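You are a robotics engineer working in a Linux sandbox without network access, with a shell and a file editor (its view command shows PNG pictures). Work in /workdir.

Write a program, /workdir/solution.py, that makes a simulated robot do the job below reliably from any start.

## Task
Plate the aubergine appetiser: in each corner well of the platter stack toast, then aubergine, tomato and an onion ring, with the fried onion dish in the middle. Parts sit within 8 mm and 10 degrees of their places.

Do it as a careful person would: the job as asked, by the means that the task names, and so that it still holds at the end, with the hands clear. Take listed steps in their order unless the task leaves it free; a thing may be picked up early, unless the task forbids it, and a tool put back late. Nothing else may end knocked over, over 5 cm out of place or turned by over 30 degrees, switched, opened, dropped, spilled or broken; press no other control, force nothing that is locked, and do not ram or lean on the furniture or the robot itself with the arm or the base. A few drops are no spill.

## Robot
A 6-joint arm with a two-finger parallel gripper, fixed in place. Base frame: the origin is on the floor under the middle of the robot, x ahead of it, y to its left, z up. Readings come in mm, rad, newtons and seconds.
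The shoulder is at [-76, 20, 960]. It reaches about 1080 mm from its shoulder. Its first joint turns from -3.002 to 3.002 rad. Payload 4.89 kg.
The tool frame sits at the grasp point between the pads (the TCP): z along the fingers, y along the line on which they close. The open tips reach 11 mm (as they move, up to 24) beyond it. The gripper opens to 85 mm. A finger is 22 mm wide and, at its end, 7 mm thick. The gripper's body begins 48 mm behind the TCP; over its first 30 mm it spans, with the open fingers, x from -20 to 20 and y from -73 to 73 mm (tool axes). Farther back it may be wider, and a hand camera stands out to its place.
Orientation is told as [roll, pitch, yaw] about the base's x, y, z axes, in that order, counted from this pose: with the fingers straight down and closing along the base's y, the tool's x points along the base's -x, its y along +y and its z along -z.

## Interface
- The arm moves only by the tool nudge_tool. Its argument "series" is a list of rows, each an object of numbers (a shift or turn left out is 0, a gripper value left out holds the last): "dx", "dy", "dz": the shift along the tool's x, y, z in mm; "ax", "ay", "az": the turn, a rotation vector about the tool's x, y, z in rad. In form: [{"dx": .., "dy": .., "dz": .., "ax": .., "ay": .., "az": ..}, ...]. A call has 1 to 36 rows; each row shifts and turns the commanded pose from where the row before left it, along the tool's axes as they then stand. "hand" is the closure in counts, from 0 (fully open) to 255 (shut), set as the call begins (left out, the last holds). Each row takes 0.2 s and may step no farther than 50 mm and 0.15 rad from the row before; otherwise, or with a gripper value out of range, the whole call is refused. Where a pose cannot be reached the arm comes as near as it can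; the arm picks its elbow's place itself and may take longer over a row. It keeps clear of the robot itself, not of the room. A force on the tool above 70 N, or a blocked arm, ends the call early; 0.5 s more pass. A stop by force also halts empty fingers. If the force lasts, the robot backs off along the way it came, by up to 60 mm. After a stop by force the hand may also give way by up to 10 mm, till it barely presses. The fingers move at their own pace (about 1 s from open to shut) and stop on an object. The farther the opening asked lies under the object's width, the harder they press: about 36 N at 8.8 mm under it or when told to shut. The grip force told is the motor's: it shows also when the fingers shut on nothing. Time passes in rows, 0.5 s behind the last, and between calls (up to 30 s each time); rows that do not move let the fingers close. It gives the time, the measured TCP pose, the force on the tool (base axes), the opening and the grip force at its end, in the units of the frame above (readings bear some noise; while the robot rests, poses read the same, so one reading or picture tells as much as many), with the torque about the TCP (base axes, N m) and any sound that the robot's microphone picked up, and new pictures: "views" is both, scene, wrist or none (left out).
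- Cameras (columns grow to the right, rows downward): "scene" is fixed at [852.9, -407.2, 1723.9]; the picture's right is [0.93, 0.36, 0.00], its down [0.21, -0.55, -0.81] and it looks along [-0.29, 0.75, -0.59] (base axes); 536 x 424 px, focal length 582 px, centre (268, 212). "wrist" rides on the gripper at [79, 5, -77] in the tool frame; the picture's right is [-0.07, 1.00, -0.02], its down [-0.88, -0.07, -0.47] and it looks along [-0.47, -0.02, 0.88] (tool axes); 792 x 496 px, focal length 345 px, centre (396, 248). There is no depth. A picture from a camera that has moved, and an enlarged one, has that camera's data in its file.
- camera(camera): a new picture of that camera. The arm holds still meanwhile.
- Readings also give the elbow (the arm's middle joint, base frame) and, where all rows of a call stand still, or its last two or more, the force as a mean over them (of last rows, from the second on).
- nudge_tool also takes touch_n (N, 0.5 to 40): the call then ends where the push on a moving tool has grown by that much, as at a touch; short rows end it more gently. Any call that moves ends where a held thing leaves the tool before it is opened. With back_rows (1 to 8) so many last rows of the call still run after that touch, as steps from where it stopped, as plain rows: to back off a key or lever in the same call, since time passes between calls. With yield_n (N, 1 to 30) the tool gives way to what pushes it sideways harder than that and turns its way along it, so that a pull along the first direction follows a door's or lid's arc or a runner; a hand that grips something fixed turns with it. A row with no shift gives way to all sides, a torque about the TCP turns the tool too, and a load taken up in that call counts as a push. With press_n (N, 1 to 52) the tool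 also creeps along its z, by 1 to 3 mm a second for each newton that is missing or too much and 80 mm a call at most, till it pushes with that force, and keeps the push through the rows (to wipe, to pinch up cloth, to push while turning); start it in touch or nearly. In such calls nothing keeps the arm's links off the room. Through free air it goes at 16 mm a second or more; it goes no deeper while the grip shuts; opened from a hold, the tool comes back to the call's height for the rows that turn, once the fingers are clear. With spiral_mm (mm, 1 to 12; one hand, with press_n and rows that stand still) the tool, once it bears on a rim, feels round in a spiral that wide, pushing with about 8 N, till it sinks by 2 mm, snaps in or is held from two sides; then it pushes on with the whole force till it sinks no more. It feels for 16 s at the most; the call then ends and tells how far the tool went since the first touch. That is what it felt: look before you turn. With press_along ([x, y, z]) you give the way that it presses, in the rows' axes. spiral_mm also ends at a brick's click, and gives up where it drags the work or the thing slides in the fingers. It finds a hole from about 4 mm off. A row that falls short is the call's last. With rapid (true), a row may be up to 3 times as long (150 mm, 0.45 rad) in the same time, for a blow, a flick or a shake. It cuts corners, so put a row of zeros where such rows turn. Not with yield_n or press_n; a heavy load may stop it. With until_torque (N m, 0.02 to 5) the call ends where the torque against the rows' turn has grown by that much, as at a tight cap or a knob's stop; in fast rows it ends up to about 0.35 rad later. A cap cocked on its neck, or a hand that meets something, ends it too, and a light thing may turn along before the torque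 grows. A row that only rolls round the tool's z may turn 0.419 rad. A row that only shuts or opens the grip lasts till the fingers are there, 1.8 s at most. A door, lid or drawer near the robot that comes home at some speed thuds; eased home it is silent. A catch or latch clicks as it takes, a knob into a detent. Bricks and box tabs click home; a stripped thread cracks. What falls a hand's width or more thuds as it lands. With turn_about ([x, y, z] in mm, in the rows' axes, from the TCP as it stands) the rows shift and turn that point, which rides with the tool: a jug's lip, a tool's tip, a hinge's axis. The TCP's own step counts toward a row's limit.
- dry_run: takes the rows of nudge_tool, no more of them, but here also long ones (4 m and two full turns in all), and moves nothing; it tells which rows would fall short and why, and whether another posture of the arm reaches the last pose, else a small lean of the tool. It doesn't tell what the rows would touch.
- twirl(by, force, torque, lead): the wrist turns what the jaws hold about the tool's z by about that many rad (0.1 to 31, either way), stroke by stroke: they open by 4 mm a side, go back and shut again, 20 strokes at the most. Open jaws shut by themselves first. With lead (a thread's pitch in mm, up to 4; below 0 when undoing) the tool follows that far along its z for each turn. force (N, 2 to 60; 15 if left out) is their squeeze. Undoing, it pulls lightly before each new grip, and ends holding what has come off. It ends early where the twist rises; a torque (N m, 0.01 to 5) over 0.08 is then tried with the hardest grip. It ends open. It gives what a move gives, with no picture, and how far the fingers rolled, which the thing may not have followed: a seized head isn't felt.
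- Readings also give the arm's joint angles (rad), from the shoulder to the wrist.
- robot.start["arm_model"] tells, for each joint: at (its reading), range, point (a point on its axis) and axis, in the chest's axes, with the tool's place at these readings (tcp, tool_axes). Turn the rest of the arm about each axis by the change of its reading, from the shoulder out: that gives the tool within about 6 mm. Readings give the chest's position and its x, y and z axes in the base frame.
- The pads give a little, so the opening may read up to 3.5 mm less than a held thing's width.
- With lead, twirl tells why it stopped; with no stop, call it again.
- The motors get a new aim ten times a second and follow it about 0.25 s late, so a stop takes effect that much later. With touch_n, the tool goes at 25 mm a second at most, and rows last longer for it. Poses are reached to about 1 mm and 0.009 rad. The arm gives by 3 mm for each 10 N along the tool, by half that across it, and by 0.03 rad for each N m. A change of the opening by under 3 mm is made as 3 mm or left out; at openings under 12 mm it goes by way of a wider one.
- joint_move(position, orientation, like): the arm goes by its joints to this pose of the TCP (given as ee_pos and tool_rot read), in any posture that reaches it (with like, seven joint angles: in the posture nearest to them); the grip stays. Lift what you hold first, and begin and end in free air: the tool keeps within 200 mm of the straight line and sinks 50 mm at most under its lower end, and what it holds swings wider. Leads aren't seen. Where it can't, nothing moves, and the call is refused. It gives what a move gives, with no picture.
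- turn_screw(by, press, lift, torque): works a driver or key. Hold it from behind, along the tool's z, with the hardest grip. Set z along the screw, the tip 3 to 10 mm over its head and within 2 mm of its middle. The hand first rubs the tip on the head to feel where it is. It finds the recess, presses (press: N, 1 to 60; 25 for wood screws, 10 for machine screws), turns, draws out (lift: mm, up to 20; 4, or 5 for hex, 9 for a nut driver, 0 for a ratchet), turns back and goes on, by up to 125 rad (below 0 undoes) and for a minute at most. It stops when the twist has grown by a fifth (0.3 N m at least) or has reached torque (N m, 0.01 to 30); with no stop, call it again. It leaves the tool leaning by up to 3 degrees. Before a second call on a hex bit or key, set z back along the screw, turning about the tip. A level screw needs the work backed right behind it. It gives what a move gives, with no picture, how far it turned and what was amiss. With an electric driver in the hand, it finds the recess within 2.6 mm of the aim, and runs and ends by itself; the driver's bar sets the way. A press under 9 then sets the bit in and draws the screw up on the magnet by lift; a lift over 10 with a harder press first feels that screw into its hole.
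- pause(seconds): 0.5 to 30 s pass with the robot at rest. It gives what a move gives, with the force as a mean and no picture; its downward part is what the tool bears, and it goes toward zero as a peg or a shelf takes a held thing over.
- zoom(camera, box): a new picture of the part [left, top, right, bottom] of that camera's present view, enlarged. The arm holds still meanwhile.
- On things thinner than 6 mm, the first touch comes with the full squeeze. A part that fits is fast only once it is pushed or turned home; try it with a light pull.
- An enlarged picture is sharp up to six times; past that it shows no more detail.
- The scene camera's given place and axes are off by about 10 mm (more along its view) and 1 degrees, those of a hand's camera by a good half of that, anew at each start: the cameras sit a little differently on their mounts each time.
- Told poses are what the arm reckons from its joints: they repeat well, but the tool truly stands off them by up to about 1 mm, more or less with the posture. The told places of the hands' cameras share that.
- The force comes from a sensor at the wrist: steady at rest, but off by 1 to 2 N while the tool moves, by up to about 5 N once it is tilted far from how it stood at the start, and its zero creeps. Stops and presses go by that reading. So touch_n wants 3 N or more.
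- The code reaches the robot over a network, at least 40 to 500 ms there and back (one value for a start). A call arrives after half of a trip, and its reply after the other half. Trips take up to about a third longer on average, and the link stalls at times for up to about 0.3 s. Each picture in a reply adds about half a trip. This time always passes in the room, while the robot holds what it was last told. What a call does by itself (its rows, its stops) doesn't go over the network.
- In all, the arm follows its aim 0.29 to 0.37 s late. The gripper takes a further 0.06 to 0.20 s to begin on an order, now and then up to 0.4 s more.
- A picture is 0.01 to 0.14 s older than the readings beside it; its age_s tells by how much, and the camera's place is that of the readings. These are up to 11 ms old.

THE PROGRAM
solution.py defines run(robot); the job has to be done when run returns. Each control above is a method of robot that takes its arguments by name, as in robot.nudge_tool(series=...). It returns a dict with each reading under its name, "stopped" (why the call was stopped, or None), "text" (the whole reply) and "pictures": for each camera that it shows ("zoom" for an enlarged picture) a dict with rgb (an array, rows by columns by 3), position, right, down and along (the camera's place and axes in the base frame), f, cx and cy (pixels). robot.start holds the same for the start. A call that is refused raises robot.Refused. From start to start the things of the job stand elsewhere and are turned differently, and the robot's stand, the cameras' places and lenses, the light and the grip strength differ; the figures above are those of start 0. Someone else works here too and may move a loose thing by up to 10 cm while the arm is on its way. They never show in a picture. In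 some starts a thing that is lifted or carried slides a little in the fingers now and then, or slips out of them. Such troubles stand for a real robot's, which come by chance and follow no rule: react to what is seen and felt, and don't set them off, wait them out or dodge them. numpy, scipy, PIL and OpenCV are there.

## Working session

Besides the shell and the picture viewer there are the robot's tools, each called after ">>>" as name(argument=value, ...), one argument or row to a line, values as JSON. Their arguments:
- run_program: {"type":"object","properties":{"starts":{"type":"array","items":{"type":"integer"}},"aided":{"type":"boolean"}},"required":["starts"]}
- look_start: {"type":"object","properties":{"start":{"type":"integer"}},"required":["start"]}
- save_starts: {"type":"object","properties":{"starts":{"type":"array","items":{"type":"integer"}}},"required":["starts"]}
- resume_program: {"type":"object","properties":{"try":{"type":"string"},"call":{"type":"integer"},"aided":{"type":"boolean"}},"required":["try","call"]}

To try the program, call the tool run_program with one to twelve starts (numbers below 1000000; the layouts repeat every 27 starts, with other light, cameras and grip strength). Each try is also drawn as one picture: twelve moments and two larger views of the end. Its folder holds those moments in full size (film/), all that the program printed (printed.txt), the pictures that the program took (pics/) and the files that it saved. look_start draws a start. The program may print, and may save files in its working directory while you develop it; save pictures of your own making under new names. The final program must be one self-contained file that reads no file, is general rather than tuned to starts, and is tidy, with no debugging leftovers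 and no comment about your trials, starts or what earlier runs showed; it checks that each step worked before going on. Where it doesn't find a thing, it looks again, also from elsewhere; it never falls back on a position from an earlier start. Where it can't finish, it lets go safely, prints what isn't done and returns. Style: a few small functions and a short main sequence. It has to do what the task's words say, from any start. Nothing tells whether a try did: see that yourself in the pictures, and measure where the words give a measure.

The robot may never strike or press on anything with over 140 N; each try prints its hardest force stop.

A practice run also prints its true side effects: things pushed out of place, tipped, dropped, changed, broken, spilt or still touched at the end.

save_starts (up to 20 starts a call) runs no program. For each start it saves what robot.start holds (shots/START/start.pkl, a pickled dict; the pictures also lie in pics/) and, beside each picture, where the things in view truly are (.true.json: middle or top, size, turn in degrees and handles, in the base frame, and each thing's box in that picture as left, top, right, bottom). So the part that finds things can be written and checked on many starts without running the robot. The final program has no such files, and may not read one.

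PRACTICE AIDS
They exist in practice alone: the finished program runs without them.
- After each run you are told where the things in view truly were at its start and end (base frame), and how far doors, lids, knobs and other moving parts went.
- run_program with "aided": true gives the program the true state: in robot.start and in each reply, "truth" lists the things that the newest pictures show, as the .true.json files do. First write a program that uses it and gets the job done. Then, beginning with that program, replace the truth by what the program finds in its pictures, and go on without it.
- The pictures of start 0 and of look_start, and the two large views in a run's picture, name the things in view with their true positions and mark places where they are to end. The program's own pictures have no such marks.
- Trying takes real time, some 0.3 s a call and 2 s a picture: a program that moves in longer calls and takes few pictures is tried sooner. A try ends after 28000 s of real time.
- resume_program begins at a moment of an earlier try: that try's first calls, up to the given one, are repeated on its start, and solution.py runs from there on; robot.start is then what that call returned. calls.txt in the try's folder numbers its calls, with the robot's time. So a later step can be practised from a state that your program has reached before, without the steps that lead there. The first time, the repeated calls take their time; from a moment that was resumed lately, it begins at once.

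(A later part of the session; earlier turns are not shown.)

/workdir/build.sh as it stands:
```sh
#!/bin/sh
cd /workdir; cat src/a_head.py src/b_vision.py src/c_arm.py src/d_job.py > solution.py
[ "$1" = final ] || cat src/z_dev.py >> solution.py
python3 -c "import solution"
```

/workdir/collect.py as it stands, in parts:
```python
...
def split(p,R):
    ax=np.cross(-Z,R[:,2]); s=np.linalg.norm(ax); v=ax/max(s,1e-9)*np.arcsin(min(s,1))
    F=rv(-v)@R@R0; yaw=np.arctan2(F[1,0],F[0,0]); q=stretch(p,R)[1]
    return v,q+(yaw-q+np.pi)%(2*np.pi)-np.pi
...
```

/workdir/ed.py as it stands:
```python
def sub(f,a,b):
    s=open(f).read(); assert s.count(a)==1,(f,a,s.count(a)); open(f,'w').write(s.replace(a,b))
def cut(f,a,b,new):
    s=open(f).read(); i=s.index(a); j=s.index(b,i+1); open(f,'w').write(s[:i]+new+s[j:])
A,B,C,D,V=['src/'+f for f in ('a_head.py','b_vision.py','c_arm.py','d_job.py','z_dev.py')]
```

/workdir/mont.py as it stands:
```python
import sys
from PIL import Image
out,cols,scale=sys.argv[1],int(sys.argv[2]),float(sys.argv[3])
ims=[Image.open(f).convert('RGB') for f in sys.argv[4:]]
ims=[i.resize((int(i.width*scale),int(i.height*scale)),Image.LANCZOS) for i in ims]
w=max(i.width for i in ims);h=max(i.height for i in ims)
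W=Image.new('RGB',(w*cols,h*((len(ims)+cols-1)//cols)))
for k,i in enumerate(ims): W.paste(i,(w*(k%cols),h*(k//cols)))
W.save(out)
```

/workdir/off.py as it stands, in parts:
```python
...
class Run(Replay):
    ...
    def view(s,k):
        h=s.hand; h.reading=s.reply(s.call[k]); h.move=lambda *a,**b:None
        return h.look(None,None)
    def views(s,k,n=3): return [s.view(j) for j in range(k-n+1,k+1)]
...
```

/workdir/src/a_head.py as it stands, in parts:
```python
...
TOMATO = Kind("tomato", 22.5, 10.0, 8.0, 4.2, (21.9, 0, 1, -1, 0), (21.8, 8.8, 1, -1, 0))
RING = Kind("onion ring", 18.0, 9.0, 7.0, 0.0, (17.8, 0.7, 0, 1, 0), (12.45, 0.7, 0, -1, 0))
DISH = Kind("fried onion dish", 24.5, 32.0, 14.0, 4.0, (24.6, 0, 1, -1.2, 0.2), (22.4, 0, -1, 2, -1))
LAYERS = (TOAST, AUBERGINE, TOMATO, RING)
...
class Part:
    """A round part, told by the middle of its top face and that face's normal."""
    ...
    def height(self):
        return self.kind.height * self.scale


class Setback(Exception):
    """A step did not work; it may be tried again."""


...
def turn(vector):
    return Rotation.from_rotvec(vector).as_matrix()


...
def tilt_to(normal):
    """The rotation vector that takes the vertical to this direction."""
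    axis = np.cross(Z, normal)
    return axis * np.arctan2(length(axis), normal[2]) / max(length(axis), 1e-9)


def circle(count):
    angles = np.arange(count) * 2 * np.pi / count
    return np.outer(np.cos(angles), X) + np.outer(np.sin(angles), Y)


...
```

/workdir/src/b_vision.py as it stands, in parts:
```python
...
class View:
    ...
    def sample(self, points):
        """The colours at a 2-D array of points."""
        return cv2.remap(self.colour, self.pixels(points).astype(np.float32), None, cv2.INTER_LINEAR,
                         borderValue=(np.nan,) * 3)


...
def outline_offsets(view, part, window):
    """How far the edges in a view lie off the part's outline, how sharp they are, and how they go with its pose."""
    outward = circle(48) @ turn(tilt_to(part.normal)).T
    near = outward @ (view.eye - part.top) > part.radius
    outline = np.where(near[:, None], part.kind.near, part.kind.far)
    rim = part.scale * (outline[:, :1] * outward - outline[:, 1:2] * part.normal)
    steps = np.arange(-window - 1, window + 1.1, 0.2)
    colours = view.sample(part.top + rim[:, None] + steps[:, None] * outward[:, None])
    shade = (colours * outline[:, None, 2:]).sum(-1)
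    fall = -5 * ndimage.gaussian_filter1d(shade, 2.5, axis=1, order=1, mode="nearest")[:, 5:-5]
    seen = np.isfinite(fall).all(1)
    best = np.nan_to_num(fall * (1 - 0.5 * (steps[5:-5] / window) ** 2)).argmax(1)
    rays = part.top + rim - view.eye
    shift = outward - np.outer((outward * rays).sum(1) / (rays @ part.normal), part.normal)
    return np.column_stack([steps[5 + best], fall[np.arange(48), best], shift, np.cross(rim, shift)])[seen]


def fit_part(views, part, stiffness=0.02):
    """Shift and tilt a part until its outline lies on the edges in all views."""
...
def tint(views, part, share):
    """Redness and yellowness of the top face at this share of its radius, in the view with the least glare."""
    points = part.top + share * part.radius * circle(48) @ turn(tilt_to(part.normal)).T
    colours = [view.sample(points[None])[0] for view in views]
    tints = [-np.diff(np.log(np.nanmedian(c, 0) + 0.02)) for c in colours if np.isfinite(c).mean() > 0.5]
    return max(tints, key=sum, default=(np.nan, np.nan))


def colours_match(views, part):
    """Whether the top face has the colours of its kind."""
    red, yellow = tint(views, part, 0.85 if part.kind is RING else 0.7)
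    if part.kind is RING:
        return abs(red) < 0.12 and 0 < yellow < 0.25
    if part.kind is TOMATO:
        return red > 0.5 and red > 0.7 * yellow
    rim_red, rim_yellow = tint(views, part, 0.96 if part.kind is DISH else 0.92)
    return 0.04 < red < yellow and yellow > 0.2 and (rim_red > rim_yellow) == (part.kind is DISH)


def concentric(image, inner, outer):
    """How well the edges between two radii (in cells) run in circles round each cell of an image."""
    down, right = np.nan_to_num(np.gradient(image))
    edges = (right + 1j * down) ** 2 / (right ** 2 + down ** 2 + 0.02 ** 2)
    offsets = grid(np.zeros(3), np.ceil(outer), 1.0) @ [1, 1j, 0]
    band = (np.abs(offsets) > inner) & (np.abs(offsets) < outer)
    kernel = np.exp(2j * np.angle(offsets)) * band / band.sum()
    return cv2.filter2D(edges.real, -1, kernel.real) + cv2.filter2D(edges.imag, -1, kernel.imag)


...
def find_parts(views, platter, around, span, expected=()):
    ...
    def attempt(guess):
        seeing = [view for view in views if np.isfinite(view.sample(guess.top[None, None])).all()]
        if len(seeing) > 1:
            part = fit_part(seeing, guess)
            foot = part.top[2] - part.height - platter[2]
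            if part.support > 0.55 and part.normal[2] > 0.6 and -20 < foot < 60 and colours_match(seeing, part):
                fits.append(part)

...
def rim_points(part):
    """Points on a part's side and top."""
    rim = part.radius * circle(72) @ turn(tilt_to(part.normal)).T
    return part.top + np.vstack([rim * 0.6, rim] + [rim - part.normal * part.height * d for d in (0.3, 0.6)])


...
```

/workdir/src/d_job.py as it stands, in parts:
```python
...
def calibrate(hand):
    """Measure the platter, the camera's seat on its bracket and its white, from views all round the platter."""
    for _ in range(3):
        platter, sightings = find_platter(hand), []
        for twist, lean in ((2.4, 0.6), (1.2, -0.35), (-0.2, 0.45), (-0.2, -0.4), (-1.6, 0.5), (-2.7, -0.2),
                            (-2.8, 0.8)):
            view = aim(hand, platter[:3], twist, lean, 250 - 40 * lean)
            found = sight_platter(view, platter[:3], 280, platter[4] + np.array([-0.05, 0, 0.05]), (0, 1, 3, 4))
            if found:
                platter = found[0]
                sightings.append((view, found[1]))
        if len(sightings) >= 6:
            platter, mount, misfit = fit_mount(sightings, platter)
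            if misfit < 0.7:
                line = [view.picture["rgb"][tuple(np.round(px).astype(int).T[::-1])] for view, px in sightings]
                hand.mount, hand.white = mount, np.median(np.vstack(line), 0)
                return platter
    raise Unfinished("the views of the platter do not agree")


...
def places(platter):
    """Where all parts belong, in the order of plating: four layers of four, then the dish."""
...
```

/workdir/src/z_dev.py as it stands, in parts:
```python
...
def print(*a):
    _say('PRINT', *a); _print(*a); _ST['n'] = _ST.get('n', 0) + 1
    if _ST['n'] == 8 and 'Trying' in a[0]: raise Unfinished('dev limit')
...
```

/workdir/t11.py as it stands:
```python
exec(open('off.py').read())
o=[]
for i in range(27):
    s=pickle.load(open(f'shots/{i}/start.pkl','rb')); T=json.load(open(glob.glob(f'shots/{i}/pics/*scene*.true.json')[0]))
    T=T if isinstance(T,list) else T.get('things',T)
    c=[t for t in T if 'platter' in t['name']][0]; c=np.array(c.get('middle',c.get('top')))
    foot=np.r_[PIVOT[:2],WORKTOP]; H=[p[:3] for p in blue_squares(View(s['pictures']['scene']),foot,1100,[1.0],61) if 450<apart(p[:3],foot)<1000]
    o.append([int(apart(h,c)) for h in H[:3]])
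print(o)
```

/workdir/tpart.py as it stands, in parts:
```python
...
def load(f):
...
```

View /workdir/pics/m.png

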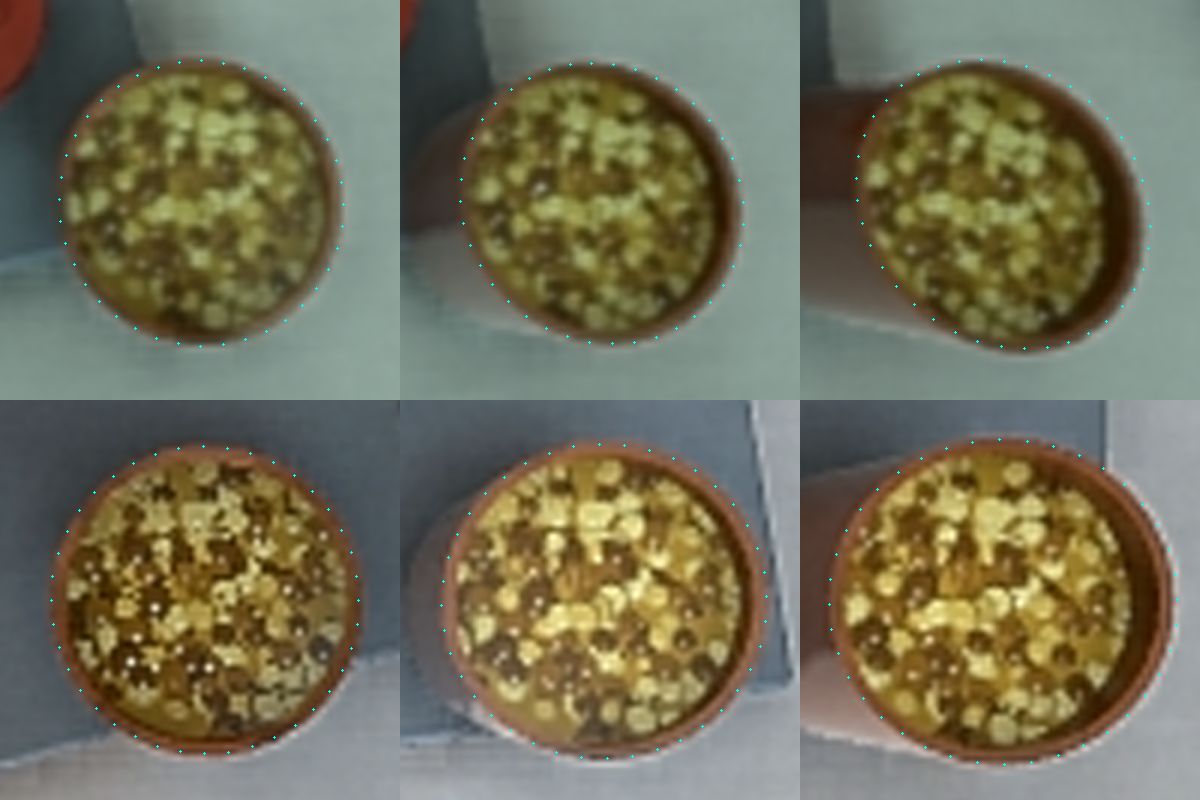

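```bash
cd /workdir && sed -i "s/c.get('middle',c.get('top'))/c['centre']/" t11.py && python3 t11.py; cat > t13.py <<'E'
exec(open('off.py').read())
import re
from multiprocessing import Pool
cv2.setNumThreads(1)
KINDS={k.name[:5]:k for k in LAYERS+(DISH,)}
def feats(V,p):
    rot=turn(tilt_to(p.normal)).T
    face=p.top+np.linspace(.15,.7,8)[:,None,None]*p.radius*circle(48)@rot
    C=[v.sample(face) for v in V]; C=[c for c in C if np.isfinite(c).mean()>.5]
    if not C: return None
    G=[np.log(c[...,1]+.02) for c in C]
    sd=[np.nanstd(g) for g in G]; iq=[np.diff(np.nanpercentile(g,[15,85]))[0] for g in G]
    return [p.support,*tint(V,p,.85 if p.kind is RING else .7),*tint(V,p,.96 if p.kind is DISH else .92),max(sd),max(iq),min(np.nanmedian(g) for g in G)]
def one(d):
    R=Run(d[5:]); ev=open(d+'/events.txt').read(); out=[]; jobs=[]
    m=re.search(r'\|p(\d+)\] SURVEY.*',ev); V=R.views(int(m[1]),8)
    for k,x in re.findall(r'(\w+) \[(.*?)\] t',m[0]):
        c=np.array(x.split(),float)
        if c[2]-R.pl[2]>18: k='fried'
        jobs.append(('S',V,k,c))
    for K,k,x in re.findall(r'\|p(\d+)\] MEASURE (\w+) \[(.*?)\]',ev)[::-2]: jobs.append(('M',int(K),k,np.array(x.split(),float)))
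    close={int(x) for x in re.findall(r'\|p(\d+)\] CLOSE',ev)}
    for K,xy,n in re.findall(r'\|p(\d+)\] INSPECT \[(.*?)\] (\d+) strays \[\]',ev):
        if int(K) in close or int(n) not in (4,8,12,17): continue
        pl=R.pl.copy(); pl[:2]=np.array(xy.split(),float); V=R.views(int(K))
        for g in places(pl)[int(n)-4-(n=='17'):int(n)]: jobs.append(('I',V,g.kind.name[:5],g.top))
    for w,V,k,c in jobs:
        if isinstance(V,int): V=R.views(V)
        V=[v for v in V if np.isfinite(v.sample(c[None,None])).all()]
        if len(V)<2: continue
        for q,kind in KINDS.items():
            p=fit_part(V,Part(kind,R.pl[4],c,Z))
            if p.support>.5 or q==k:
                f=feats(V,p)
                if f: out.append((d[5:],w,k,q,f))
    return out
with Pool(2) as p: A=sum(p.map(one,sorted(glob.glob('runs/01[67]*')+glob.glob('runs/009*'))),[])
pickle.dump(A,open('pics/feats.pkl','wb'))
E
time python3 t13.py; python3 - <<'E'
import pickle,numpy as np
A=pickle.load(open('/workdir/pics/feats.pkl','rb'))
print('true fit n | support red yellow rimred-rimyellow sd iq light')
for k,q in sorted({a[2:4] for a in A}):
    F=np.array([a[4] for a in A if a[2:4]==(k,q)]); F=np.c_[F[:,:3],F[:,3]-F[:,4],F[:,5:]]
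    print(k,q,len(F),' '.join(f"{lo:.2f}..{hi:.2f}" for lo,hi in zip(np.nanmin(F,0),np.nanmax(F,0))))
E
```

```text
[[6], [39], [33], [7], [31], [34, 1162], [47], [24], [34], [20, 1588], [30], [19, 518], [19], [21, 1114], [21], [25], [37, 447], [11, 1093, 1261], [24], [6, 521], [32, 1083], [15], [21, 1277, 1480], [26], [25, 1046, 846], [13], [21]]
true fit n | support red yellow rimred-rimyellow sd iq light
auber auber 229 0.80..1.00 0.14..0.34 0.51..1.02 -0.41..-0.12 0.09..0.24 0.15..0.39 -0.60..-0.01
auber fried 218 0.51..1.00 0.14..0.34 0.51..1.05 -0.60..-0.08 0.09..0.24 0.16..0.37 -0.60..-0.02
auber onion 21 0.51..0.57 0.11..0.22 0.45..0.78 -0.57..-0.28 0.09..0.18 0.16..0.31 -0.55..-0.09
auber toast 86 0.51..0.77 0.14..0.30 0.51..0.97 -0.44..-0.00 0.10..0.21 0.17..0.41 -0.60..-0.04
auber tomat 198 0.50..0.91 0.12..0.34 0.46..0.94 -0.63..-0.17 0.08..0.22 0.13..0.36 -0.60..-0.01
fried auber 52 0.61..0.92 0.20..0.42 0.46..1.17 -0.09..0.29 0.26..0.44 0.57..0.91 -0.78..-0.50
fried fried 52 0.81..1.00 0.19..0.38 0.46..0.96 -0.06..0.33 0.25..0.40 0.56..0.96 -0.77..-0.48
fried onion 3 0.51..0.52 0.20..0.30 0.58..0.92 -0.59..-0.36 0.27..0.33 0.60..0.77 -0.68..-0.57
fried toast 6 0.52..0.56 0.26..0.37 0.59..1.07 -0.00..0.14 0.27..0.43 0.59..0.89 -0.74..-0.50
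fried tomat 42 0.51..0.70 0.22..0.40 0.44..1.28 -0.79..0.21 0.26..0.48 0.57..0.96 -0.79..-0.47
onion auber 61 0.54..0.99 0.01..0.88 0.02..0.41 -0.20..0.77 0.45..0.85 1.12..2.11 -1.42..-0.94
onion fried 13 0.51..0.58 -0.00..0.78 0.07..0.19 0.08..0.81 0.68..0.80 1.73..2.07 -1.41..-1.15
onion onion 182 0.81..1.00 -0.02..0.05 0.03..0.17 -0.12..0.00 0.16..0.63 0.26..1.34 -1.77..-0.37
onion toast 15 0.51..0.62 0.12..0.52 0.09..0.33 -0.06..0.54 0.68..0.81 1.71..2.04 -1.52..-1.00
onion tomat 60 0.54..0.98 -0.00..0.29 0.03..0.20 0.23..1.40 0.63..0.83 1.60..2.09 -1.47..-1.01
toast auber 107 0.50..0.65 0.12..0.24 0.35..0.58 -0.46..-0.18 0.03..0.11 0.06..0.15 -0.50..0.01
toast fried 144 0.51..0.69 0.12..0.24 0.35..0.59 -0.53..-0.18 0.03..0.11 0.06..0.15 -0.50..0.01
toast toast 223 0.89..1.00 0.12..0.25 0.34..0.59 -0.45..-0.13 0.03..0.10 0.06..0.16 -0.61..0.01
toast tomat 4 0.51..0.59 0.13..0.19 0.38..0.48 -0.32..-0.23 0.05..0.11 0.07..0.10 -0.38..-0.07
tomat auber 168 0.51..0.96 0.95..1.46 -0.06..1.33 -0.02..1.11 0.18..0.50 0.41..0.94 -1.73..-1.03
tomat fried 8 0.51..0.60 1.12..1.27 0.10..1.03 0.12..0.83 0.24..0.42 0.59..0.79 -1.45..-1.18
tomat toast 14 0.51..0.68 0.98..1.31 -0.01..1.08 0.14..0.73 0.23..0.36 0.56..0.88 -1.51..-1.16
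tomat tomat 174 0.80..1.00 0.96..1.49 -0.07..1.46 0.16..1.36 0.19..0.41 0.46..0.98 -1.76..-1.02
real	0m38.205s
user	1m8.632s
sys	0m1.726s
```

```bash
cd /workdir && python3 - <<'E'
import pickle,numpy as np
A=pickle.load(open('/workdir/pics/feats.pkl','rb'))
for k,q in sorted({a[2:4] for a in A}):
    if {k,q}-{'toast','auber','fried'}: continue
    F=np.array([a[4] for a in A if a[2:4]==(k,q)]); x=F[:,6]+F[:,3]-F[:,4]
    print(k,q,np.round(np.percentile(x,[0,5,50,95,100]),2))
E
python3 - <<'E'
exec(open('/workdir/ed.py').read())
cut(B,'def colours_match','def concentric','''def mottling(views, part):
    """How far the brightness spreads over the top face, in the view that shows it best."""
    points = part.top + np.linspace(0.15, 0.7, 8)[:, None, None] * part.radius * part.outward(48)
    greens = [np.log(view.sample(points)[..., 1] + 0.02) for view in views]
    return max((np.ptp(np.nanpercentile(g, [15, 85])) for g in greens if np.isfinite(g).mean() > 0.5), default=0)


def colours_match(views, part):
    """Whether the top face has the colours of its kind. The dish has a reddish rim and a mottled filling."""
    red, yellow = tint(views, part, 0.85 if part.kind is RING else 0.7)
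    if part.kind is RING:
        return abs(red) < 0.12 and -0.03 < yellow < 0.27
    if part.kind is TOMATO:
        return red > 0.6 and red > 0.6 * yellow
    rim_red, rim_yellow = tint(views, part, 0.96 if part.kind is DISH else 0.92)
    like_dish = mottling(views, part) + rim_red - rim_yellow > 0.4
    return 0.04 < red < min(yellow, 0.65) and yellow > 0.22 and like_dish == (part.kind is DISH)


''')
sub(A,'''        return self.kind.height * self.scale
''','''        return self.kind.height * self.scale

    def outward(self, count):
        """Unit vectors all round, in the plane of the top face."""
        return circle(count) @ turn(tilt_to(self.normal)).T
''')
sub(B,"outward = circle(48) @ turn(tilt_to(part.normal)).T","outward = part.outward(48)")
sub(B,"share * part.radius * circle(48) @ turn(tilt_to(part.normal)).T","share * part.radius * part.outward(48)")
sub(B,"part.radius * circle(72) @ turn(tilt_to(part.normal)).T","part.radius * part.outward(72)")
sub(B,"part.support > 0.55 and","part.support > 0.6 and")
sub(D,"len(sightings) >= 6","len(sightings) >= 5")
E
./build.sh
```

```text
auber auber [-0.2  -0.15 -0.05  0.1   0.17]
auber fried [-0.33 -0.23 -0.07  0.1   0.18]
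auber toast [-0.2  -0.18 -0.01  0.25  0.35]
fried auber [0.55 0.66 0.87 1.04 1.08]
fried fried [0.57 0.7  0.9  1.07 1.09]
fried toast [0.58 0.61 0.77 0.98 1.04]
toast auber [-0.38 -0.33 -0.19 -0.11 -0.06]
toast fried [-0.46 -0.33 -0.18 -0.12 -0.08]
toast toast [-0.38 -0.28 -0.13 -0.07 -0.04]
```

>>> run_program(
  starts=[8,9,10,12,18,20,21,22,24,25,26,2],
)

```text
start 8: the program ran to its end; ended at 1143 s after 465 calls; force stops 0; side effects: none; picture: runs/018_start8/film.png
truly, at the start (base frame, mm): square platter middle [447.0, 605.0, 863.0], turned -53.0 degrees; toast round middle [719.0, 412.0, 871.0], turned 13.0 degrees; toast round middle [282.0, 924.0, 871.0], turned -168.0 degrees; toast round middle [313.0, 841.0, 871.0], turned -3.0 degrees; toast round middle [314.0, 736.0, 871.0], turned 61.0 degrees; aubergine slice middle [655.0, 458.0, 870.0], turned -151.0 degrees; aubergine slice middle [595.0, 514.0, 870.0], turned 112.0 degrees; aubergine slice middle [387.0, 807.0, 870.0], turned -93.0 degrees; tomato slice middle [760.0, 346.0, 869.0], turned -87.0 degrees; tomato slice middle [216.0, 964.0, 869.0], turned -62.0 degrees; tomato slice middle [235.0, 870.0, 869.0], turned -128.0 degrees; tomato slice middle [270.0, 800.0, 869.0], turned -141.0 degrees; onion ring middle [521.0, 424.0, 861.0], turned -61.0 degrees; onion ring middle [572.0, 328.0, 861.0], turned 116.0 degrees; onion ring middle [646.0, 386.0, 869.0], turned 177.0 degrees; onion ring middle [608.0, 280.0, 861.0], turned 169.0 degrees
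truly, at the end (base frame, mm): square platter middle [447.0, 605.0, 863.0], turned -53.0 degrees; toast round middle [436.0, 526.0, 870.0], turned 25.0 degrees; toast round middle [525.0, 593.0, 870.0], turned -157.0 degrees; toast round middle [369.0, 617.0, 870.0], turned 77.0 degrees; toast round middle [457.0, 682.0, 870.0], turned 9.0 degrees; aubergine slice middle [525.0, 593.0, 882.0], turned -14.0 degrees; aubergine slice middle [435.0, 527.0, 882.0], turned -128.0 degrees; aubergine slice middle [458.0, 682.0, 882.0], turned 123.0 degrees; aubergine slice middle [369.0, 616.0, 882.0], turned -71.0 degrees; tomato slice middle [435.0, 527.0, 893.0], turned -78.0 degrees; tomato slice middle [524.0, 597.0, 893.0], turned -49.0 degrees; tomato slice middle [368.0, 616.0, 893.0], turned -117.0 degrees; tomato slice middle [459.0, 683.0, 893.0], turned -141.0 degrees; onion ring middle [459.0, 682.0, 901.0], turned -135.0 degrees; onion ring middle [436.0, 527.0, 901.0], turned 116.0 degrees; onion ring middle [369.0, 615.0, 901.0], turned -160.0 degrees
Trying again: stopped in row 17: the held thing left the tool; the commanded pose is now the measured one
The appetiser is plated.

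start 9: the program ran to its end; ended at 1203 s after 455 calls; force stops 0; side effects: none; picture: runs/018_start9/film.png
truly, at the start (base frame, mm): square platter middle [590.0, 485.0, 869.0], turned -58.0 degrees; toast round middle [821.0, 115.0, 877.0], turned -72.0 degrees; toast round middle [774.0, 318.0, 877.0], turned -7.0 degrees; toast round middle [710.0, 272.0, 877.0], turned 79.0 degrees; toast round middle [723.0, 414.0, 877.0], turned -5.0 degrees; aubergine slice middle [427.0, 604.0, 876.0], turned -78.0 degrees; aubergine slice middle [333.0, 687.0, 868.0], turned 120.0 degrees; aubergine slice middle [373.0, 635.0, 868.0], turned -47.0 degrees; aubergine slice middle [653.0, 340.0, 876.0], turned -20.0 degrees; tomato slice middle [480.0, 569.0, 875.0], turned 0.0 degrees; tomato slice middle [734.0, 183.0, 875.0], turned 68.0 degrees; tomato slice middle [405.0, 694.0, 875.0], turned 153.0 degrees; tomato slice middle [332.0, 786.0, 875.0], turned -37.0 degrees; onion ring middle [457.0, 699.0, 875.0], turned -94.0 degrees; onion ring middle [537.0, 652.0, 875.0], turned 18.0 degrees; onion ring middle [645.0, 241.0, 867.0], turned 30.0 degrees
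truly, at the end (base frame, mm): square platter middle [590.0, 485.0, 869.0], turned -58.0 degrees; toast round middle [669.0, 468.0, 877.0], turned -72.0 degrees; toast round middle [572.0, 406.0, 877.0], turned 17.0 degrees; toast round middle [511.0, 505.0, 877.0], turned -144.0 degrees; toast round middle [610.0, 563.0, 877.0], turned 41.0 degrees; aubergine slice middle [512.0, 503.0, 889.0], turned -66.0 degrees; aubergine slice middle [669.0, 467.0, 889.0], turned 120.0 degrees; aubergine slice middle [571.0, 407.0, 889.0], turned -13.0 degrees; aubergine slice middle [610.0, 565.0, 889.0], turned -9.0 degrees; tomato slice middle [609.0, 564.0, 900.0], turned 11.0 degrees; tomato slice middle [571.0, 406.0, 900.0], turned 68.0 degrees; tomato slice middle [511.0, 504.0, 900.0], turned 153.0 degrees; tomato slice middle [670.0, 467.0, 900.0], turned -24.0 degrees; onion ring middle [571.0, 406.0, 909.0], turned -84.0 degrees; onion ring middle [609.0, 564.0, 909.0], turned 29.0 degrees; onion ring middle [511.0, 504.0, 909.0], turned 30.0 degrees
Trying again: a finger met something beside the aubergine
The appetiser is plated.

start 10: the program ran to its end; ended at 1178 s after 521 calls; force stops 0; side effects: none; picture: runs/018_start10/film.png
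truly, at the start (base frame, mm): square platter middle [539.0, 537.0, 860.0], turned -47.0 degrees; toast round middle [318.0, 905.0, 867.0], turned -77.0 degrees; toast round middle [348.0, 837.0, 867.0], turned 171.0 degrees; toast round middle [421.0, 758.0, 867.0], turned -45.0 degrees; toast round middle [453.0, 697.0, 867.0], turned -68.0 degrees; aubergine slice middle [214.0, 823.0, 859.0], turned -141.0 degrees; aubergine slice middle [281.0, 757.0, 863.0], turned -160.0 degrees; aubergine slice middle [342.0, 732.0, 866.0], turned 24.0 degrees; aubergine slice middle [389.0, 669.0, 866.0], turned 168.0 degrees; tomato slice middle [563.0, 356.0, 858.0], turned 26.0 degrees; tomato slice middle [720.0, 403.0, 865.0], turned -30.0 degrees; tomato slice middle [777.0, 323.0, 865.0], turned 93.0 degrees; tomato slice middle [809.0, 238.0, 865.0], turned -117.0 degrees; onion ring middle [601.0, 306.0, 857.0], turned 111.0 degrees; onion ring middle [734.0, 350.0, 865.0], turned -40.0 degrees; onion ring middle [630.0, 400.0, 865.0], turned 18.0 degrees
truly, at the end (base frame, mm): square platter middle [539.0, 537.0, 860.0], turned -47.0 degrees; toast round middle [618.0, 534.0, 867.0], turned -60.0 degrees; toast round middle [537.0, 456.0, 867.0], turned -168.0 degrees; toast round middle [459.0, 538.0, 867.0], turned -33.0 degrees; toast round middle [541.0, 617.0, 867.0], turned -68.0 degrees; aubergine slice middle [620.0, 535.0, 879.0], turned -141.0 degrees; aubergine slice middle [536.0, 456.0, 879.0], turned -160.0 degrees; aubergine slice middle [459.0, 538.0, 879.0], turned 35.0 degrees; aubergine slice middle [541.0, 616.0, 879.0], turned 179.0 degrees; tomato slice middle [541.0, 616.0, 890.0], turned 25.0 degrees; tomato slice middle [458.0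, 539.0, 890.0], turned 51.0 degrees; tomato slice middle [536.0, 456.0, 890.0], turned 105.0 degrees; tomato slice middle [619.0, 534.0, 890.0], turned -105.0 degrees; onion ring middle [459.0, 539.0, 899.0], turned 83.0 degrees; onion ring middle [536.0, 456.0, 899.0], turned -27.0 degrees; onion ring middle [540.0, 617.0, 899.0], turned 28.0 degrees
The appetiser is plated.

start 12: the program ran to its end; ended at 1210 s after 521 calls; force stops 0; side effects: none; picture: runs/018_start12/film.png
truly, at the start (base frame, mm): square platter middle [607.0, 426.0, 864.0], turned -50.0 degrees; toast round middle [853.0, 103.0, 872.0], turned 41.0 degrees; toast round middle [481.0, 700.0, 872.0], turned 105.0 degrees; toast round middle [497.0, 634.0, 872.0], turned 133.0 degrees; toast round middle [541.0, 578.0, 872.0], turned 174.0 degrees; aubergine slice middle [322.0, 722.0, 871.0], turned 164.0 degrees; aubergine slice middle [400.0, 784.0, 871.0], turned 177.0 degrees; aubergine slice middle [419.0, 606.0, 871.0], turned 33.0 degrees; aubergine slice middle [486.0, 523.0, 871.0], turned -138.0 degrees; tomato slice middle [718.0, 300.0, 870.0], turned 99.0 degrees; tomato slice middle [746.0, 254.0, 870.0], turned -177.0 degrees; tomato slice middle [716.0, 117.0, 870.0], turned 163.0 degrees; tomato slice middle [380.0, 652.0, 870.0], turned -178.0 degrees; onion ring middle [812.0, 221.0, 870.0], turned -4.0 degrees; onion ring middle [690.0, 233.0, 870.0], turned 8.0 degrees; onion ring middle [713.0, 162.0, 870.0], turned -75.0 degrees
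truly, at the end (base frame, mm): square platter middle [607.0, 426.0, 864.0], turned -50.0 degrees; toast round middle [685.0, 418.0, 872.0], turned 76.0 degrees; toast round middle [600.0, 346.0, 872.0], turned 105.0 degrees; toast round middle [527.0, 434.0, 872.0], turned -102.0 degrees; toast round middle [614.0, 504.0, 872.0], turned 175.0 degrees; aubergine slice middle [599.0, 346.0, 884.0], turned 165.0 degrees; aubergine slice middle [686.0, 418.0, 884.0], turned 166.0 degrees; aubergine slice middle [527.0, 433.0, 884.0], turned 44.0 degrees; aubergine slice middle [613.0, 505.0, 884.0], turned -127.0 degrees; tomato slice middle [614.0, 505.0, 894.0], turned 122.0 degrees; tomato slice middle [527.0, 434.0, 894.0], turned -165.0 degrees; tomato slice middle [685.0, 419.0, 894.0], turned 162.0 degrees; tomato slice middle [599.0, 346.0, 894.0], turned -157.0 degrees; onion ring middle [599.0, 347.0, 903.0], turned 6.0 degrees; onion ring middle [612.0, 506.0, 903.0], turned 31.0 degrees; onion ring middle [527.0, 432.0, 903.0], turned 74.0 degrees
Trying again: stopped in row 6: the held thing left the tool; the commanded pose is now the measured one
Trying again: stopped in row 9: the held thing left the tool; the commanded pose is now the measured one
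Trying again: stopped in row 5: the held thing left the tool; the commanded pose is now the measured one
The appetiser is plated.

start 18: the program ran to its end; ended at 1170 s after 500 calls; force stops 0; side effects: none; picture: runs/018_start18/film.png
truly, at the start (base frame, mm): square platter middle [586.0, 503.0, 861.0], turned -53.0 degrees; toast round middle [316.0, 874.0, 870.0], turned -172.0 degrees; toast round middle [409.0, 799.0, 870.0], turned 11.0 degrees; toast round middle [467.0, 738.0, 870.0], turned 89.0 degrees; toast round middle [351.0, 737.0, 870.0], turned -140.0 degrees; aubergine slice middle [249.0, 767.0, 869.0], turned -126.0 degrees; aubergine slice middle [353.0, 661.0, 869.0], turned -54.0 degrees; aubergine slice middle [531.0, 709.0, 869.0], turned 153.0 degrees; aubergine slice middle [752.0, 195.0, 869.0], turned -87.0 degrees; tomato slice middle [753.0, 431.0, 868.0], turned -44.0 degrees; tomato slice middle [877.0, 224.0, 868.0], turned -71.0 degrees; tomato slice middle [817.0, 275.0, 868.0], turned 103.0 degrees; tomato slice middle [426.0, 614.0, 868.0], turned -61.0 degrees; onion ring middle [627.0, 340.0, 867.0], turned 161.0 degrees; onion ring middle [691.0, 340.0, 867.0], turned 145.0 degrees; onion ring middle [714.0, 233.0, 867.0], turned -142.0 degrees
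truly, at the end (base frame, mm): square platter middle [586.0, 503.0, 861.0], turned -53.0 degrees; toast round middle [668.0, 492.0, 869.0], turned -173.0 degrees; toast round middle [575.0, 421.0, 869.0], turned 11.0 degrees; toast round middle [596.0, 585.0, 869.0], turned 90.0 degrees; toast round middle [503.0, 515.0, 869.0], turned -26.0 degrees; aubergine slice middle [667.0, 492.0, 882.0], turned -126.0 degrees; aubergine slice middle [503.0, 514.0, 882.0], turned -44.0 degrees; aubergine slice middle [598.0, 585.0, 882.0], turned 164.0 degrees; aubergine slice middle [574.0, 420.0, 882.0], turned -64.0 degrees; tomato slice middle [597.0, 586.0, 892.0], turned -44.0 degrees; tomato slice middle [667.0, 492.0, 892.0], turned -59.0 degrees; tomato slice middle [574.0, 422.0, 892.0], turned 120.0 degrees; tomato slice middle [504.0, 514.0, 892.0], turned -38.0 degrees; onion ring middle [597.0, 586.0, 901.0], turned 173.0 degrees; onion ring middle [504.0, 515.0, 901.0], turned 157.0 degrees; onion ring middle [574.0, 421.0, 901.0], turned -142.0 degrees
Trying again: the toast has moved or is hidden
Trying again: stopped in row 7: the held thing left the tool; the commanded pose is now the measured one
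The appetiser is plated.

start 20: the program ran to its end; ended at 1290 s after 519 calls; force stops 0; side effects: none; picture: runs/018_start20/film.png
truly, at the start (base frame, mm): square platter middle [507.0, 617.0, 858.0], turned -43.0 degrees; toast round middle [200.0, 900.0, 866.0], turned -68.0 degrees; toast round middle [269.0, 915.0, 866.0], turned 126.0 degrees; toast round middle [406.0, 845.0, 866.0], turned 144.0 degrees; toast round middle [419.0, 772.0, 866.0], turned 45.0 degrees; aubergine slice middle [117.0, 824.0, 863.0], turned 58.0 degrees; aubergine slice middle [684.0, 535.0, 865.0], turned 37.0 degrees; aubergine slice middle [290.0, 688.0, 857.0], turned 104.0 degrees; aubergine slice middle [374.0, 701.0, 865.0], turned 148.0 degrees; tomato slice middle [266.0, 761.0, 864.0], turned 115.0 degrees; tomato slice middle [703.0, 481.0, 864.0], turned 139.0 degrees; tomato slice middle [797.0, 473.0, 864.0], turned -134.0 degrees; tomato slice middle [824.0, 408.0, 864.0], turned 22.0 degrees; onion ring middle [602.0, 445.0, 864.0], turned -74.0 degrees; onion ring middle [662.0, 400.0, 864.0], turned 3.0 degrees; onion ring middle [835.0, 316.0, 864.0], turned 148.0 degrees
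truly, at the end (base frame, mm): square platter middle [507.0, 617.0, 858.0], turned -43.0 degrees; toast round middle [587.0, 622.0, 866.0], turned -57.0 degrees; toast round middle [510.0, 537.0, 866.0], turned 137.0 degrees; toast round middle [427.0, 614.0, 866.0], turned -135.0 degrees; toast round middle [504.0, 697.0, 866.0], turned 45.0 degrees; aubergine slice middle [587.0, 620.0, 878.0], turned 58.0 degrees; aubergine slice middle [427.0, 614.0, 878.0], turned 60.0 degrees; aubergine slice middle [510.0, 537.0, 878.0], turned 104.0 degrees; aubergine slice middle [504.0, 697.0, 878.0], turned 159.0 degrees; tomato slice middle [427.0, 614.0, 888.0], turned 115.0 degrees; tomato slice middle [504.0, 698.0, 888.0], turned 162.0 degrees; tomato slice middle [511.0, 538.0, 888.0], turned -111.0 degrees; tomato slice middle [587.0, 621.0, 888.0], turned 33.0 degrees; onion ring middle [503.0, 697.0, 897.0], turned -52.0 degrees; onion ring middle [427.0, 614.0, 897.0], turned 61.0 degrees; onion ring middle [510.0, 538.0, 897.0], turned 172.0 degrees
Trying again: stopped in row 1: the held thing left the tool; the commanded pose is now the measured one
Trying again: stopped in row 4: the held thing left the tool; the commanded pose is now the measured one
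The appetiser is plated.

start 21: the program ran to its end; ended at 1225 s after 493 calls; force stops 0; side effects: none; picture: runs/018_start21/film.png
truly, at the start (base frame, mm): square platter middle [503.0, 632.0, 868.0], turned -50.0 degrees; toast round middle [275.0, 1003.0, 877.0], turned 96.0 degrees; toast round middle [396.0, 788.0, 877.0], turned 21.0 degrees; toast round middle [381.0, 873.0, 877.0], turned 71.0 degrees; toast round middle [641.0, 538.0, 877.0], turned -120.0 degrees; aubergine slice middle [163.0, 887.0, 875.0], turned 88.0 degrees; aubergine slice middle [299.0, 924.0, 876.0], turned 61.0 degrees; aubergine slice middle [665.0, 399.0, 876.0], turned -107.0 degrees; aubergine slice middle [309.0, 695.0, 873.0], turned -110.0 degrees; tomato slice middle [269.0, 857.0, 875.0], turned 20.0 degrees; tomato slice middle [673.0, 457.0, 875.0], turned -151.0 degrees; tomato slice middle [271.0, 762.0, 875.0], turned -58.0 degrees; tomato slice middle [673.0, 264.0, 875.0], turned -59.0 degrees; onion ring middle [585.0, 510.0, 874.0], turned -98.0 degrees; onion ring middle [711.0, 220.0, 872.0], turned 138.0 degrees; onion ring middle [573.0, 399.0, 874.0], turned 77.0 degrees
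truly, at the end (base frame, mm): square platter middle [503.0, 632.0, 868.0], turned -50.0 degrees; toast round middle [586.0, 624.0, 876.0], turned 106.0 degrees; toast round middle [421.0, 639.0, 876.0], turned 135.0 degrees; toast round middle [497.0, 548.0, 876.0], turned 125.0 degrees; toast round middle [510.0, 714.0, 876.0], turned -160.0 degrees; aubergine slice middle [586.0, 624.0, 889.0], turned 86.0 degrees; aubergine slice middle [496.0, 548.0, 889.0], turned 75.0 degrees; aubergine slice middle [420.0, 639.0, 889.0], turned -83.0 degrees; aubergine slice middle [510.0, 714.0, 889.0], turned -108.0 degrees; tomato slice middle [496.0, 548.0, 899.0], turned 30.0 degrees; tomato slice middle [510.0, 715.0, 899.0], turned -96.0 degrees; tomato slice middle [420.0, 639.0, 899.0], turned -58.0 degrees; tomato slice middle [586.0, 624.0, 899.0], turned -48.0 degrees; onion ring middle [509.0, 714.0, 909.0], turned -76.0 degrees; onion ring middle [586.0, 625.0, 909.0], turned -155.0 degrees; onion ring middle [420.0, 639.0, 909.0], turned 111.0 degrees
Trying again: the aubergine has moved or is hidden
Trying again: stopped in row 5: the held thing left the tool; the commanded pose is now the measured one
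The appetiser is plated.

start 22: the program ran to its end; ended at 1379 s after 594 calls; force stops 0; side effects: none; picture: runs/018_start22/film.png
truly, at the start (base frame, mm): square platter middle [604.0, 550.0, 862.0], turned -64.0 degrees; toast round middle [458.0, 661.0, 871.0], turned 150.0 degrees; toast round middle [474.0, 847.0, 871.0], turned -11.0 degrees; toast round middle [508.0, 753.0, 871.0], turned -156.0 degrees; toast round middle [536.0, 690.0, 871.0], turned 51.0 degrees; aubergine slice middle [353.0, 876.0, 870.0], turned -151.0 degrees; aubergine slice middle [382.0, 793.0, 870.0], turned 105.0 degrees; aubergine slice middle [418.0, 725.0, 870.0], turned 44.0 degrees; aubergine slice middle [423.0, 925.0, 870.0], turned 66.0 degrees; tomato slice middle [765.0, 414.0, 869.0], turned 22.0 degrees; tomato slice middle [786.0, 351.0, 869.0], turned 166.0 degrees; tomato slice middle [817.0, 282.0, 869.0], turned -127.0 degrees; tomato slice middle [818.0, 172.0, 869.0], turned -148.0 degrees; onion ring middle [674.0, 357.0, 869.0], turned 71.0 degrees; onion ring middle [619.0, 355.0, 860.0], turned 84.0 degrees; onion ring middle [709.0, 291.0, 869.0], turned 135.0 degrees
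truly, at the end (base frame, mm): square platter middle [604.0, 550.0, 862.0], turned -64.0 degrees; toast round middle [526.0, 577.0, 870.0], turned -15.0 degrees; toast round middle [681.0, 524.0, 870.0], turned 24.0 degrees; toast round middle [579.0, 472.0, 870.0], turned -143.0 degrees; toast round middle [630.0, 627.0, 870.0], turned 81.0 degrees; aubergine slice middle [578.0, 473.0, 882.0], turned -131.0 degrees; aubergine slice middle [527.0, 577.0, 882.0], turned 105.0 degrees; aubergine slice middle [631.0, 627.0, 882.0], turned 56.0 degrees; aubergine slice middle [681.0, 525.0, 882.0], turned 77.0 degrees; tomato slice middle [631.0, 629.0, 893.0], turned 23.0 degrees; tomato slice middle [527.0, 577.0, 893.0], turned -170.0 degrees; tomato slice middle [579.0, 473.0, 893.0], turned -116.0 degrees; tomato slice middle [831.0, 238.0, 869.0], turned -149.0 degrees; onion ring middle [671.0, 355.0, 869.0], turned 69.0 degrees; onion ring middle [619.0, 355.0, 860.0], turned 84.0 degrees; onion ring middle [703.0, 288.0, 869.0], turned 132.0 degrees
Trying again: the tomato slipped out of the fingers
Trying again: the fingers missed the tomato
Trying again: the tomato slipped out of the fingers
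Trying again: the tomato slipped out of the fingers
Trying again: the tomato slipped out of the fingers
Trying again: the fingers missed the tomato
Trying again: stopped in row 4: the held thing left the tool; the commanded pose is now the measured one
Trying again: the tomato has moved or is hidden
Not finished: dev limit. Not in place: tomato, onion ring, onion ring, onion ring, onion ring, fried onion dish.

start 24: the program ran to its end; ended at 1182 s after 460 calls; force stops 0; side effects: none; picture: runs/018_start24/film.png
truly, at the start (base frame, mm): square platter middle [450.0, 657.0, 876.0], turned -48.0 degrees; toast round middle [191.0, 1008.0, 884.0], turned 63.0 degrees; toast round middle [274.0, 914.0, 884.0], turned 66.0 degrees; toast round middle [329.0, 857.0, 884.0], turned -129.0 degrees; toast round middle [280.0, 727.0, 884.0], turned 79.0 degrees; aubergine slice middle [118.0, 895.0, 883.0], turned 104.0 degrees; aubergine slice middle [200.0, 848.0, 883.0], turned 3.0 degrees; aubergine slice middle [237.0, 786.0, 883.0], turned 33.0 degrees; aubergine slice middle [355.0, 770.0, 883.0], turned -14.0 degrees; tomato slice middle [578.0, 550.0, 882.0], turned -111.0 degrees; tomato slice middle [646.0, 528.0, 882.0], turned 26.0 degrees; tomato slice middle [676.0, 423.0, 882.0], turned 58.0 degrees; tomato slice middle [734.0, 416.0, 882.0], turned -98.0 degrees; onion ring middle [489.0, 505.0, 882.0], turned -153.0 degrees; onion ring middle [618.0, 394.0, 882.0], turned -59.0 degrees; onion ring middle [556.0, 407.0, 882.0], turned 73.0 degrees
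truly, at the end (base frame, mm): square platter middle [450.0, 657.0, 876.0], turned -48.0 degrees; toast round middle [541.0, 652.0, 885.0], turned 74.0 degrees; toast round middle [444.0, 565.0, 885.0], turned 77.0 degrees; toast round middle [359.0, 663.0, 885.0], turned -72.0 degrees; toast round middle [456.0, 748.0, 885.0], turned 172.0 degrees; aubergine slice middle [542.0, 652.0, 899.0], turned 115.0 degrees; aubergine slice middle [445.0, 566.0, 899.0], turned 3.0 degrees; aubergine slice middle [359.0, 663.0, 899.0], turned 45.0 degrees; aubergine slice middle [456.0, 748.0, 899.0], turned -3.0 degrees; tomato slice middle [456.0, 748.0, 910.0], turned -99.0 degrees; tomato slice middle [359.0, 663.0, 910.0], turned 38.0 degrees; tomato slice middle [445.0, 566.0, 910.0], turned 69.0 degrees; tomato slice middle [541.0, 652.0, 910.0], turned -97.0 degrees; onion ring middle [456.0, 748.0, 921.0], turned -142.0 degrees; onion ring middle [444.0, 566.0, 921.0], turned -47.0 degrees; onion ring middle [360.0, 663.0, 921.0], turned 73.0 degrees
The appetiser is plated.

start 25: the program ran to its end; ended at 1254 s after 494 calls; force stops 0; side effects: none; picture: runs/018_start25/film.png
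truly, at the start (base frame, mm): square platter middle [557.0, 607.0, 873.0], turned -53.0 degrees; toast round middle [237.0, 901.0, 880.0], turned -7.0 degrees; toast round middle [348.0, 754.0, 880.0], turned 87.0 degrees; toast round middle [323.0, 821.0, 880.0], turned -171.0 degrees; toast round middle [405.0, 888.0, 880.0], turned 157.0 degrees; aubergine slice middle [324.0, 954.0, 879.0], turned -159.0 degrees; aubergine slice middle [850.0, 337.0, 879.0], turned -42.0 degrees; aubergine slice middle [715.0, 341.0, 879.0], turned -72.0 degrees; aubergine slice middle [402.0, 711.0, 879.0], turned -171.0 degrees; tomato slice middle [666.0, 458.0, 878.0], turned -114.0 degrees; tomato slice middle [724.0, 412.0, 878.0], turned 110.0 degrees; tomato slice middle [459.0, 765.0, 878.0], turned 126.0 degrees; tomato slice middle [407.0, 816.0, 878.0], turned -40.0 degrees; onion ring middle [594.0, 392.0, 878.0], turned 32.0 degrees; onion ring middle [747.0, 194.0, 870.0], turned -31.0 degrees; onion ring middle [646.0, 336.0, 878.0], turned 119.0 degrees
truly, at the end (base frame, mm): square platter middle [557.0, 607.0, 873.0], turned -53.0 degrees; toast round middle [647.0, 593.0, 881.0], turned 3.0 degrees; toast round middle [570.0, 696.0, 881.0], turned 59.0 degrees; toast round middle [468.0, 619.0, 881.0], turned -170.0 degrees; toast round middle [544.0, 517.0, 881.0], turned 167.0 degrees; aubergine slice middle [647.0, 594.0, 895.0], turned -148.0 degrees; aubergine slice middle [544.0, 517.0, 895.0], turned -41.0 degrees; aubergine slice middle [468.0, 620.0, 895.0], turned -60.0 degrees; aubergine slice middle [570.0, 696.0, 895.0], turned -159.0 degrees; tomato slice middle [570.0, 697.0, 907.0], turned -103.0 degrees; tomato slice middle [544.0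, 517.0, 907.0], turned 122.0 degrees; tomato slice middle [467.0, 619.0, 907.0], turned 125.0 degrees; tomato slice middle [647.0, 594.0, 907.0], turned -28.0 degrees; onion ring middle [570.0, 696.0, 917.0], turned 44.0 degrees; onion ring middle [647.0, 593.0, 917.0], turned -30.0 degrees; onion ring middle [468.0, 619.0, 917.0], turned 120.0 degrees
Trying again: the toast has moved or is hidden
Trying again: a finger met something beside the onion ring
The appetiser is plated.

start 26: the program ran to its end; ended at 1649 s after 681 calls; force stops 0; side effects: starter tomato1 broken; picture: runs/018_start26/film.png
truly, at the start (base frame, mm): square platter middle [430.0, 516.0, 857.0], turned -45.0 degrees; toast round middle [201.0, 883.0, 865.0], turned -46.0 degrees; toast round middle [217.0, 801.0, 865.0], turned 97.0 degrees; toast round middle [273.0, 732.0, 865.0], turned -160.0 degrees; toast round middle [347.0, 648.0, 865.0], turned -99.0 degrees; aubergine slice middle [137.0, 812.0, 864.0], turned -23.0 degrees; aubergine slice middle [155.0, 744.0, 864.0], turned 163.0 degrees; aubergine slice middle [203.0, 679.0, 864.0], turned -171.0 degrees; aubergine slice middle [298.0, 611.0, 864.0], turned -106.0 degrees; tomato slice middle [604.0, 455.0, 863.0], turned -124.0 degrees; tomato slice middle [628.0, 379.0, 863.0], turned -32.0 degrees; tomato slice middle [708.0, 337.0, 863.0], turned 72.0 degrees; tomato slice middle [758.0, 238.0, 863.0], turned 29.0 degrees; onion ring middle [558.0, 422.0, 863.0], turned -76.0 degrees; onion ring middle [529.0, 354.0, 863.0], turned -108.0 degrees; onion ring middle [766.0, 300.0, 863.0], turned 27.0 degrees
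truly, at the end (base frame, mm): square platter middle [430.0, 516.0, 857.0], turned -45.0 degrees; toast round middle [508.0, 518.0, 864.0], turned -36.0 degrees; toast round middle [431.0, 438.0, 864.0], turned 97.0 degrees; toast round middle [350.0, 514.0, 864.0], turned 104.0 degrees; toast round middle [427.0, 595.0, 864.0], turned -98.0 degrees; aubergine slice middle [508.0, 518.0, 876.0], turned -23.0 degrees; aubergine slice middle [430.0, 437.0, 876.0], turned 163.0 degrees; aubergine slice middle [350.0, 516.0, 876.0], turned -89.0 degrees; aubergine slice middle [430.0, 596.0, 876.0], turned -94.0 degrees; tomato slice middle [429.0, 596.0, 886.0], turned -113.0 degrees; tomato slice middle [347.0, 646.0, 863.0], turned 2.0 degrees; tomato slice middle [758.0, 238.0, 863.0], turned 29.0 degrees; onion ring middle [558.0, 422.0, 863.0], turned -76.0 degrees; onion ring middle [529.0, 354.0, 863.0], turned -108.0 degrees; onion ring middle [766.0, 300.0, 863.0], turned 27.0 degrees; onion ring middle [646.0, 290.0, 863.0], turned -85.0 degrees
Trying again: the toast has moved or is hidden
Trying again: the tomato slipped out of the fingers
Trying again: the tomato has moved or is hidden
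Trying again: a finger met something beside the tomato
Trying again: a finger met something beside the tomato
Trying again: the tomato has moved or is hidden
Trying again: a finger met something beside the tomato
Trying again: the tomato slipped out of the fingers
Not finished: dev limit. Not in place: tomato, tomato, onion ring, onion ring, onion ring, onion ring, fried onion dish.

start 2: the program ran to its end; ended at 1189 s after 494 calls; force stops 0; side effects: none; picture: runs/018_start2/film.png
truly, at the start (base frame, mm): square platter middle [484.0, 542.0, 873.0], turned -53.0 degrees; toast round middle [245.0, 932.0, 881.0], turned 34.0 degrees; toast round middle [287.0, 811.0, 882.0], turned -173.0 degrees; toast round middle [344.0, 761.0, 882.0], turned 55.0 degrees; toast round middle [381.0, 672.0, 882.0], turned -30.0 degrees; aubergine slice middle [157.0, 840.0, 881.0], turned 96.0 degrees; aubergine slice middle [595.0, 360.0, 881.0], turned 125.0 degrees; aubergine slice middle [213.0, 741.0, 881.0], turned -18.0 degrees; aubergine slice middle [312.0, 604.0, 881.0], turned 21.0 degrees; tomato slice middle [643.0, 458.0, 880.0], turned 140.0 degrees; tomato slice middle [758.0, 291.0, 880.0], turned -90.0 degrees; tomato slice middle [265.0, 676.0, 880.0], turned -14.0 degrees; tomato slice middle [692.0, 355.0, 880.0], turned -41.0 degrees; onion ring middle [527.0, 394.0, 879.0], turned 52.0 degrees; onion ring middle [573.0, 319.0, 879.0], turned -27.0 degrees; onion ring middle [611.0, 303.0, 879.0], turned -131.0 degrees
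truly, at the end (base frame, mm): square platter middle [484.0, 542.0, 873.0], turned -53.0 degrees; toast round middle [567.0, 530.0, 881.0], turned 79.0 degrees; toast round middle [473.0, 458.0, 881.0], turned -173.0 degrees; toast round middle [400.0, 553.0, 881.0], turned 90.0 degrees; toast round middle [494.0, 625.0, 881.0], turned 3.0 degrees; aubergine slice middle [570.0, 532.0, 894.0], turned 95.0 degrees; aubergine slice middle [400.0, 553.0, 894.0], turned 125.0 degrees; aubergine slice middle [472.0, 457.0, 894.0], turned -18.0 degrees; aubergine slice middle [495.0, 625.0, 894.0], turned 32.0 degrees; tomato slice middle [495.0, 625.0, 905.0], turned 152.0 degrees; tomato slice middle [569.0, 530.0, 905.0], turned -80.0 degrees; tomato slice middle [400.0, 554.0, 905.0], turned -15.0 degrees; tomato slice middle [474.0, 457.0, 905.0], turned -18.0 degrees; onion ring middle [495.0, 626.0, 914.0], turned 65.0 degrees; onion ring middle [400.0, 553.0, 914.0], turned -15.0 degrees; onion ring middle [473.0, 458.0, 914.0], turned -132.0 degrees
Trying again: the toast has moved or is hidden
The appetiser is plated.
```

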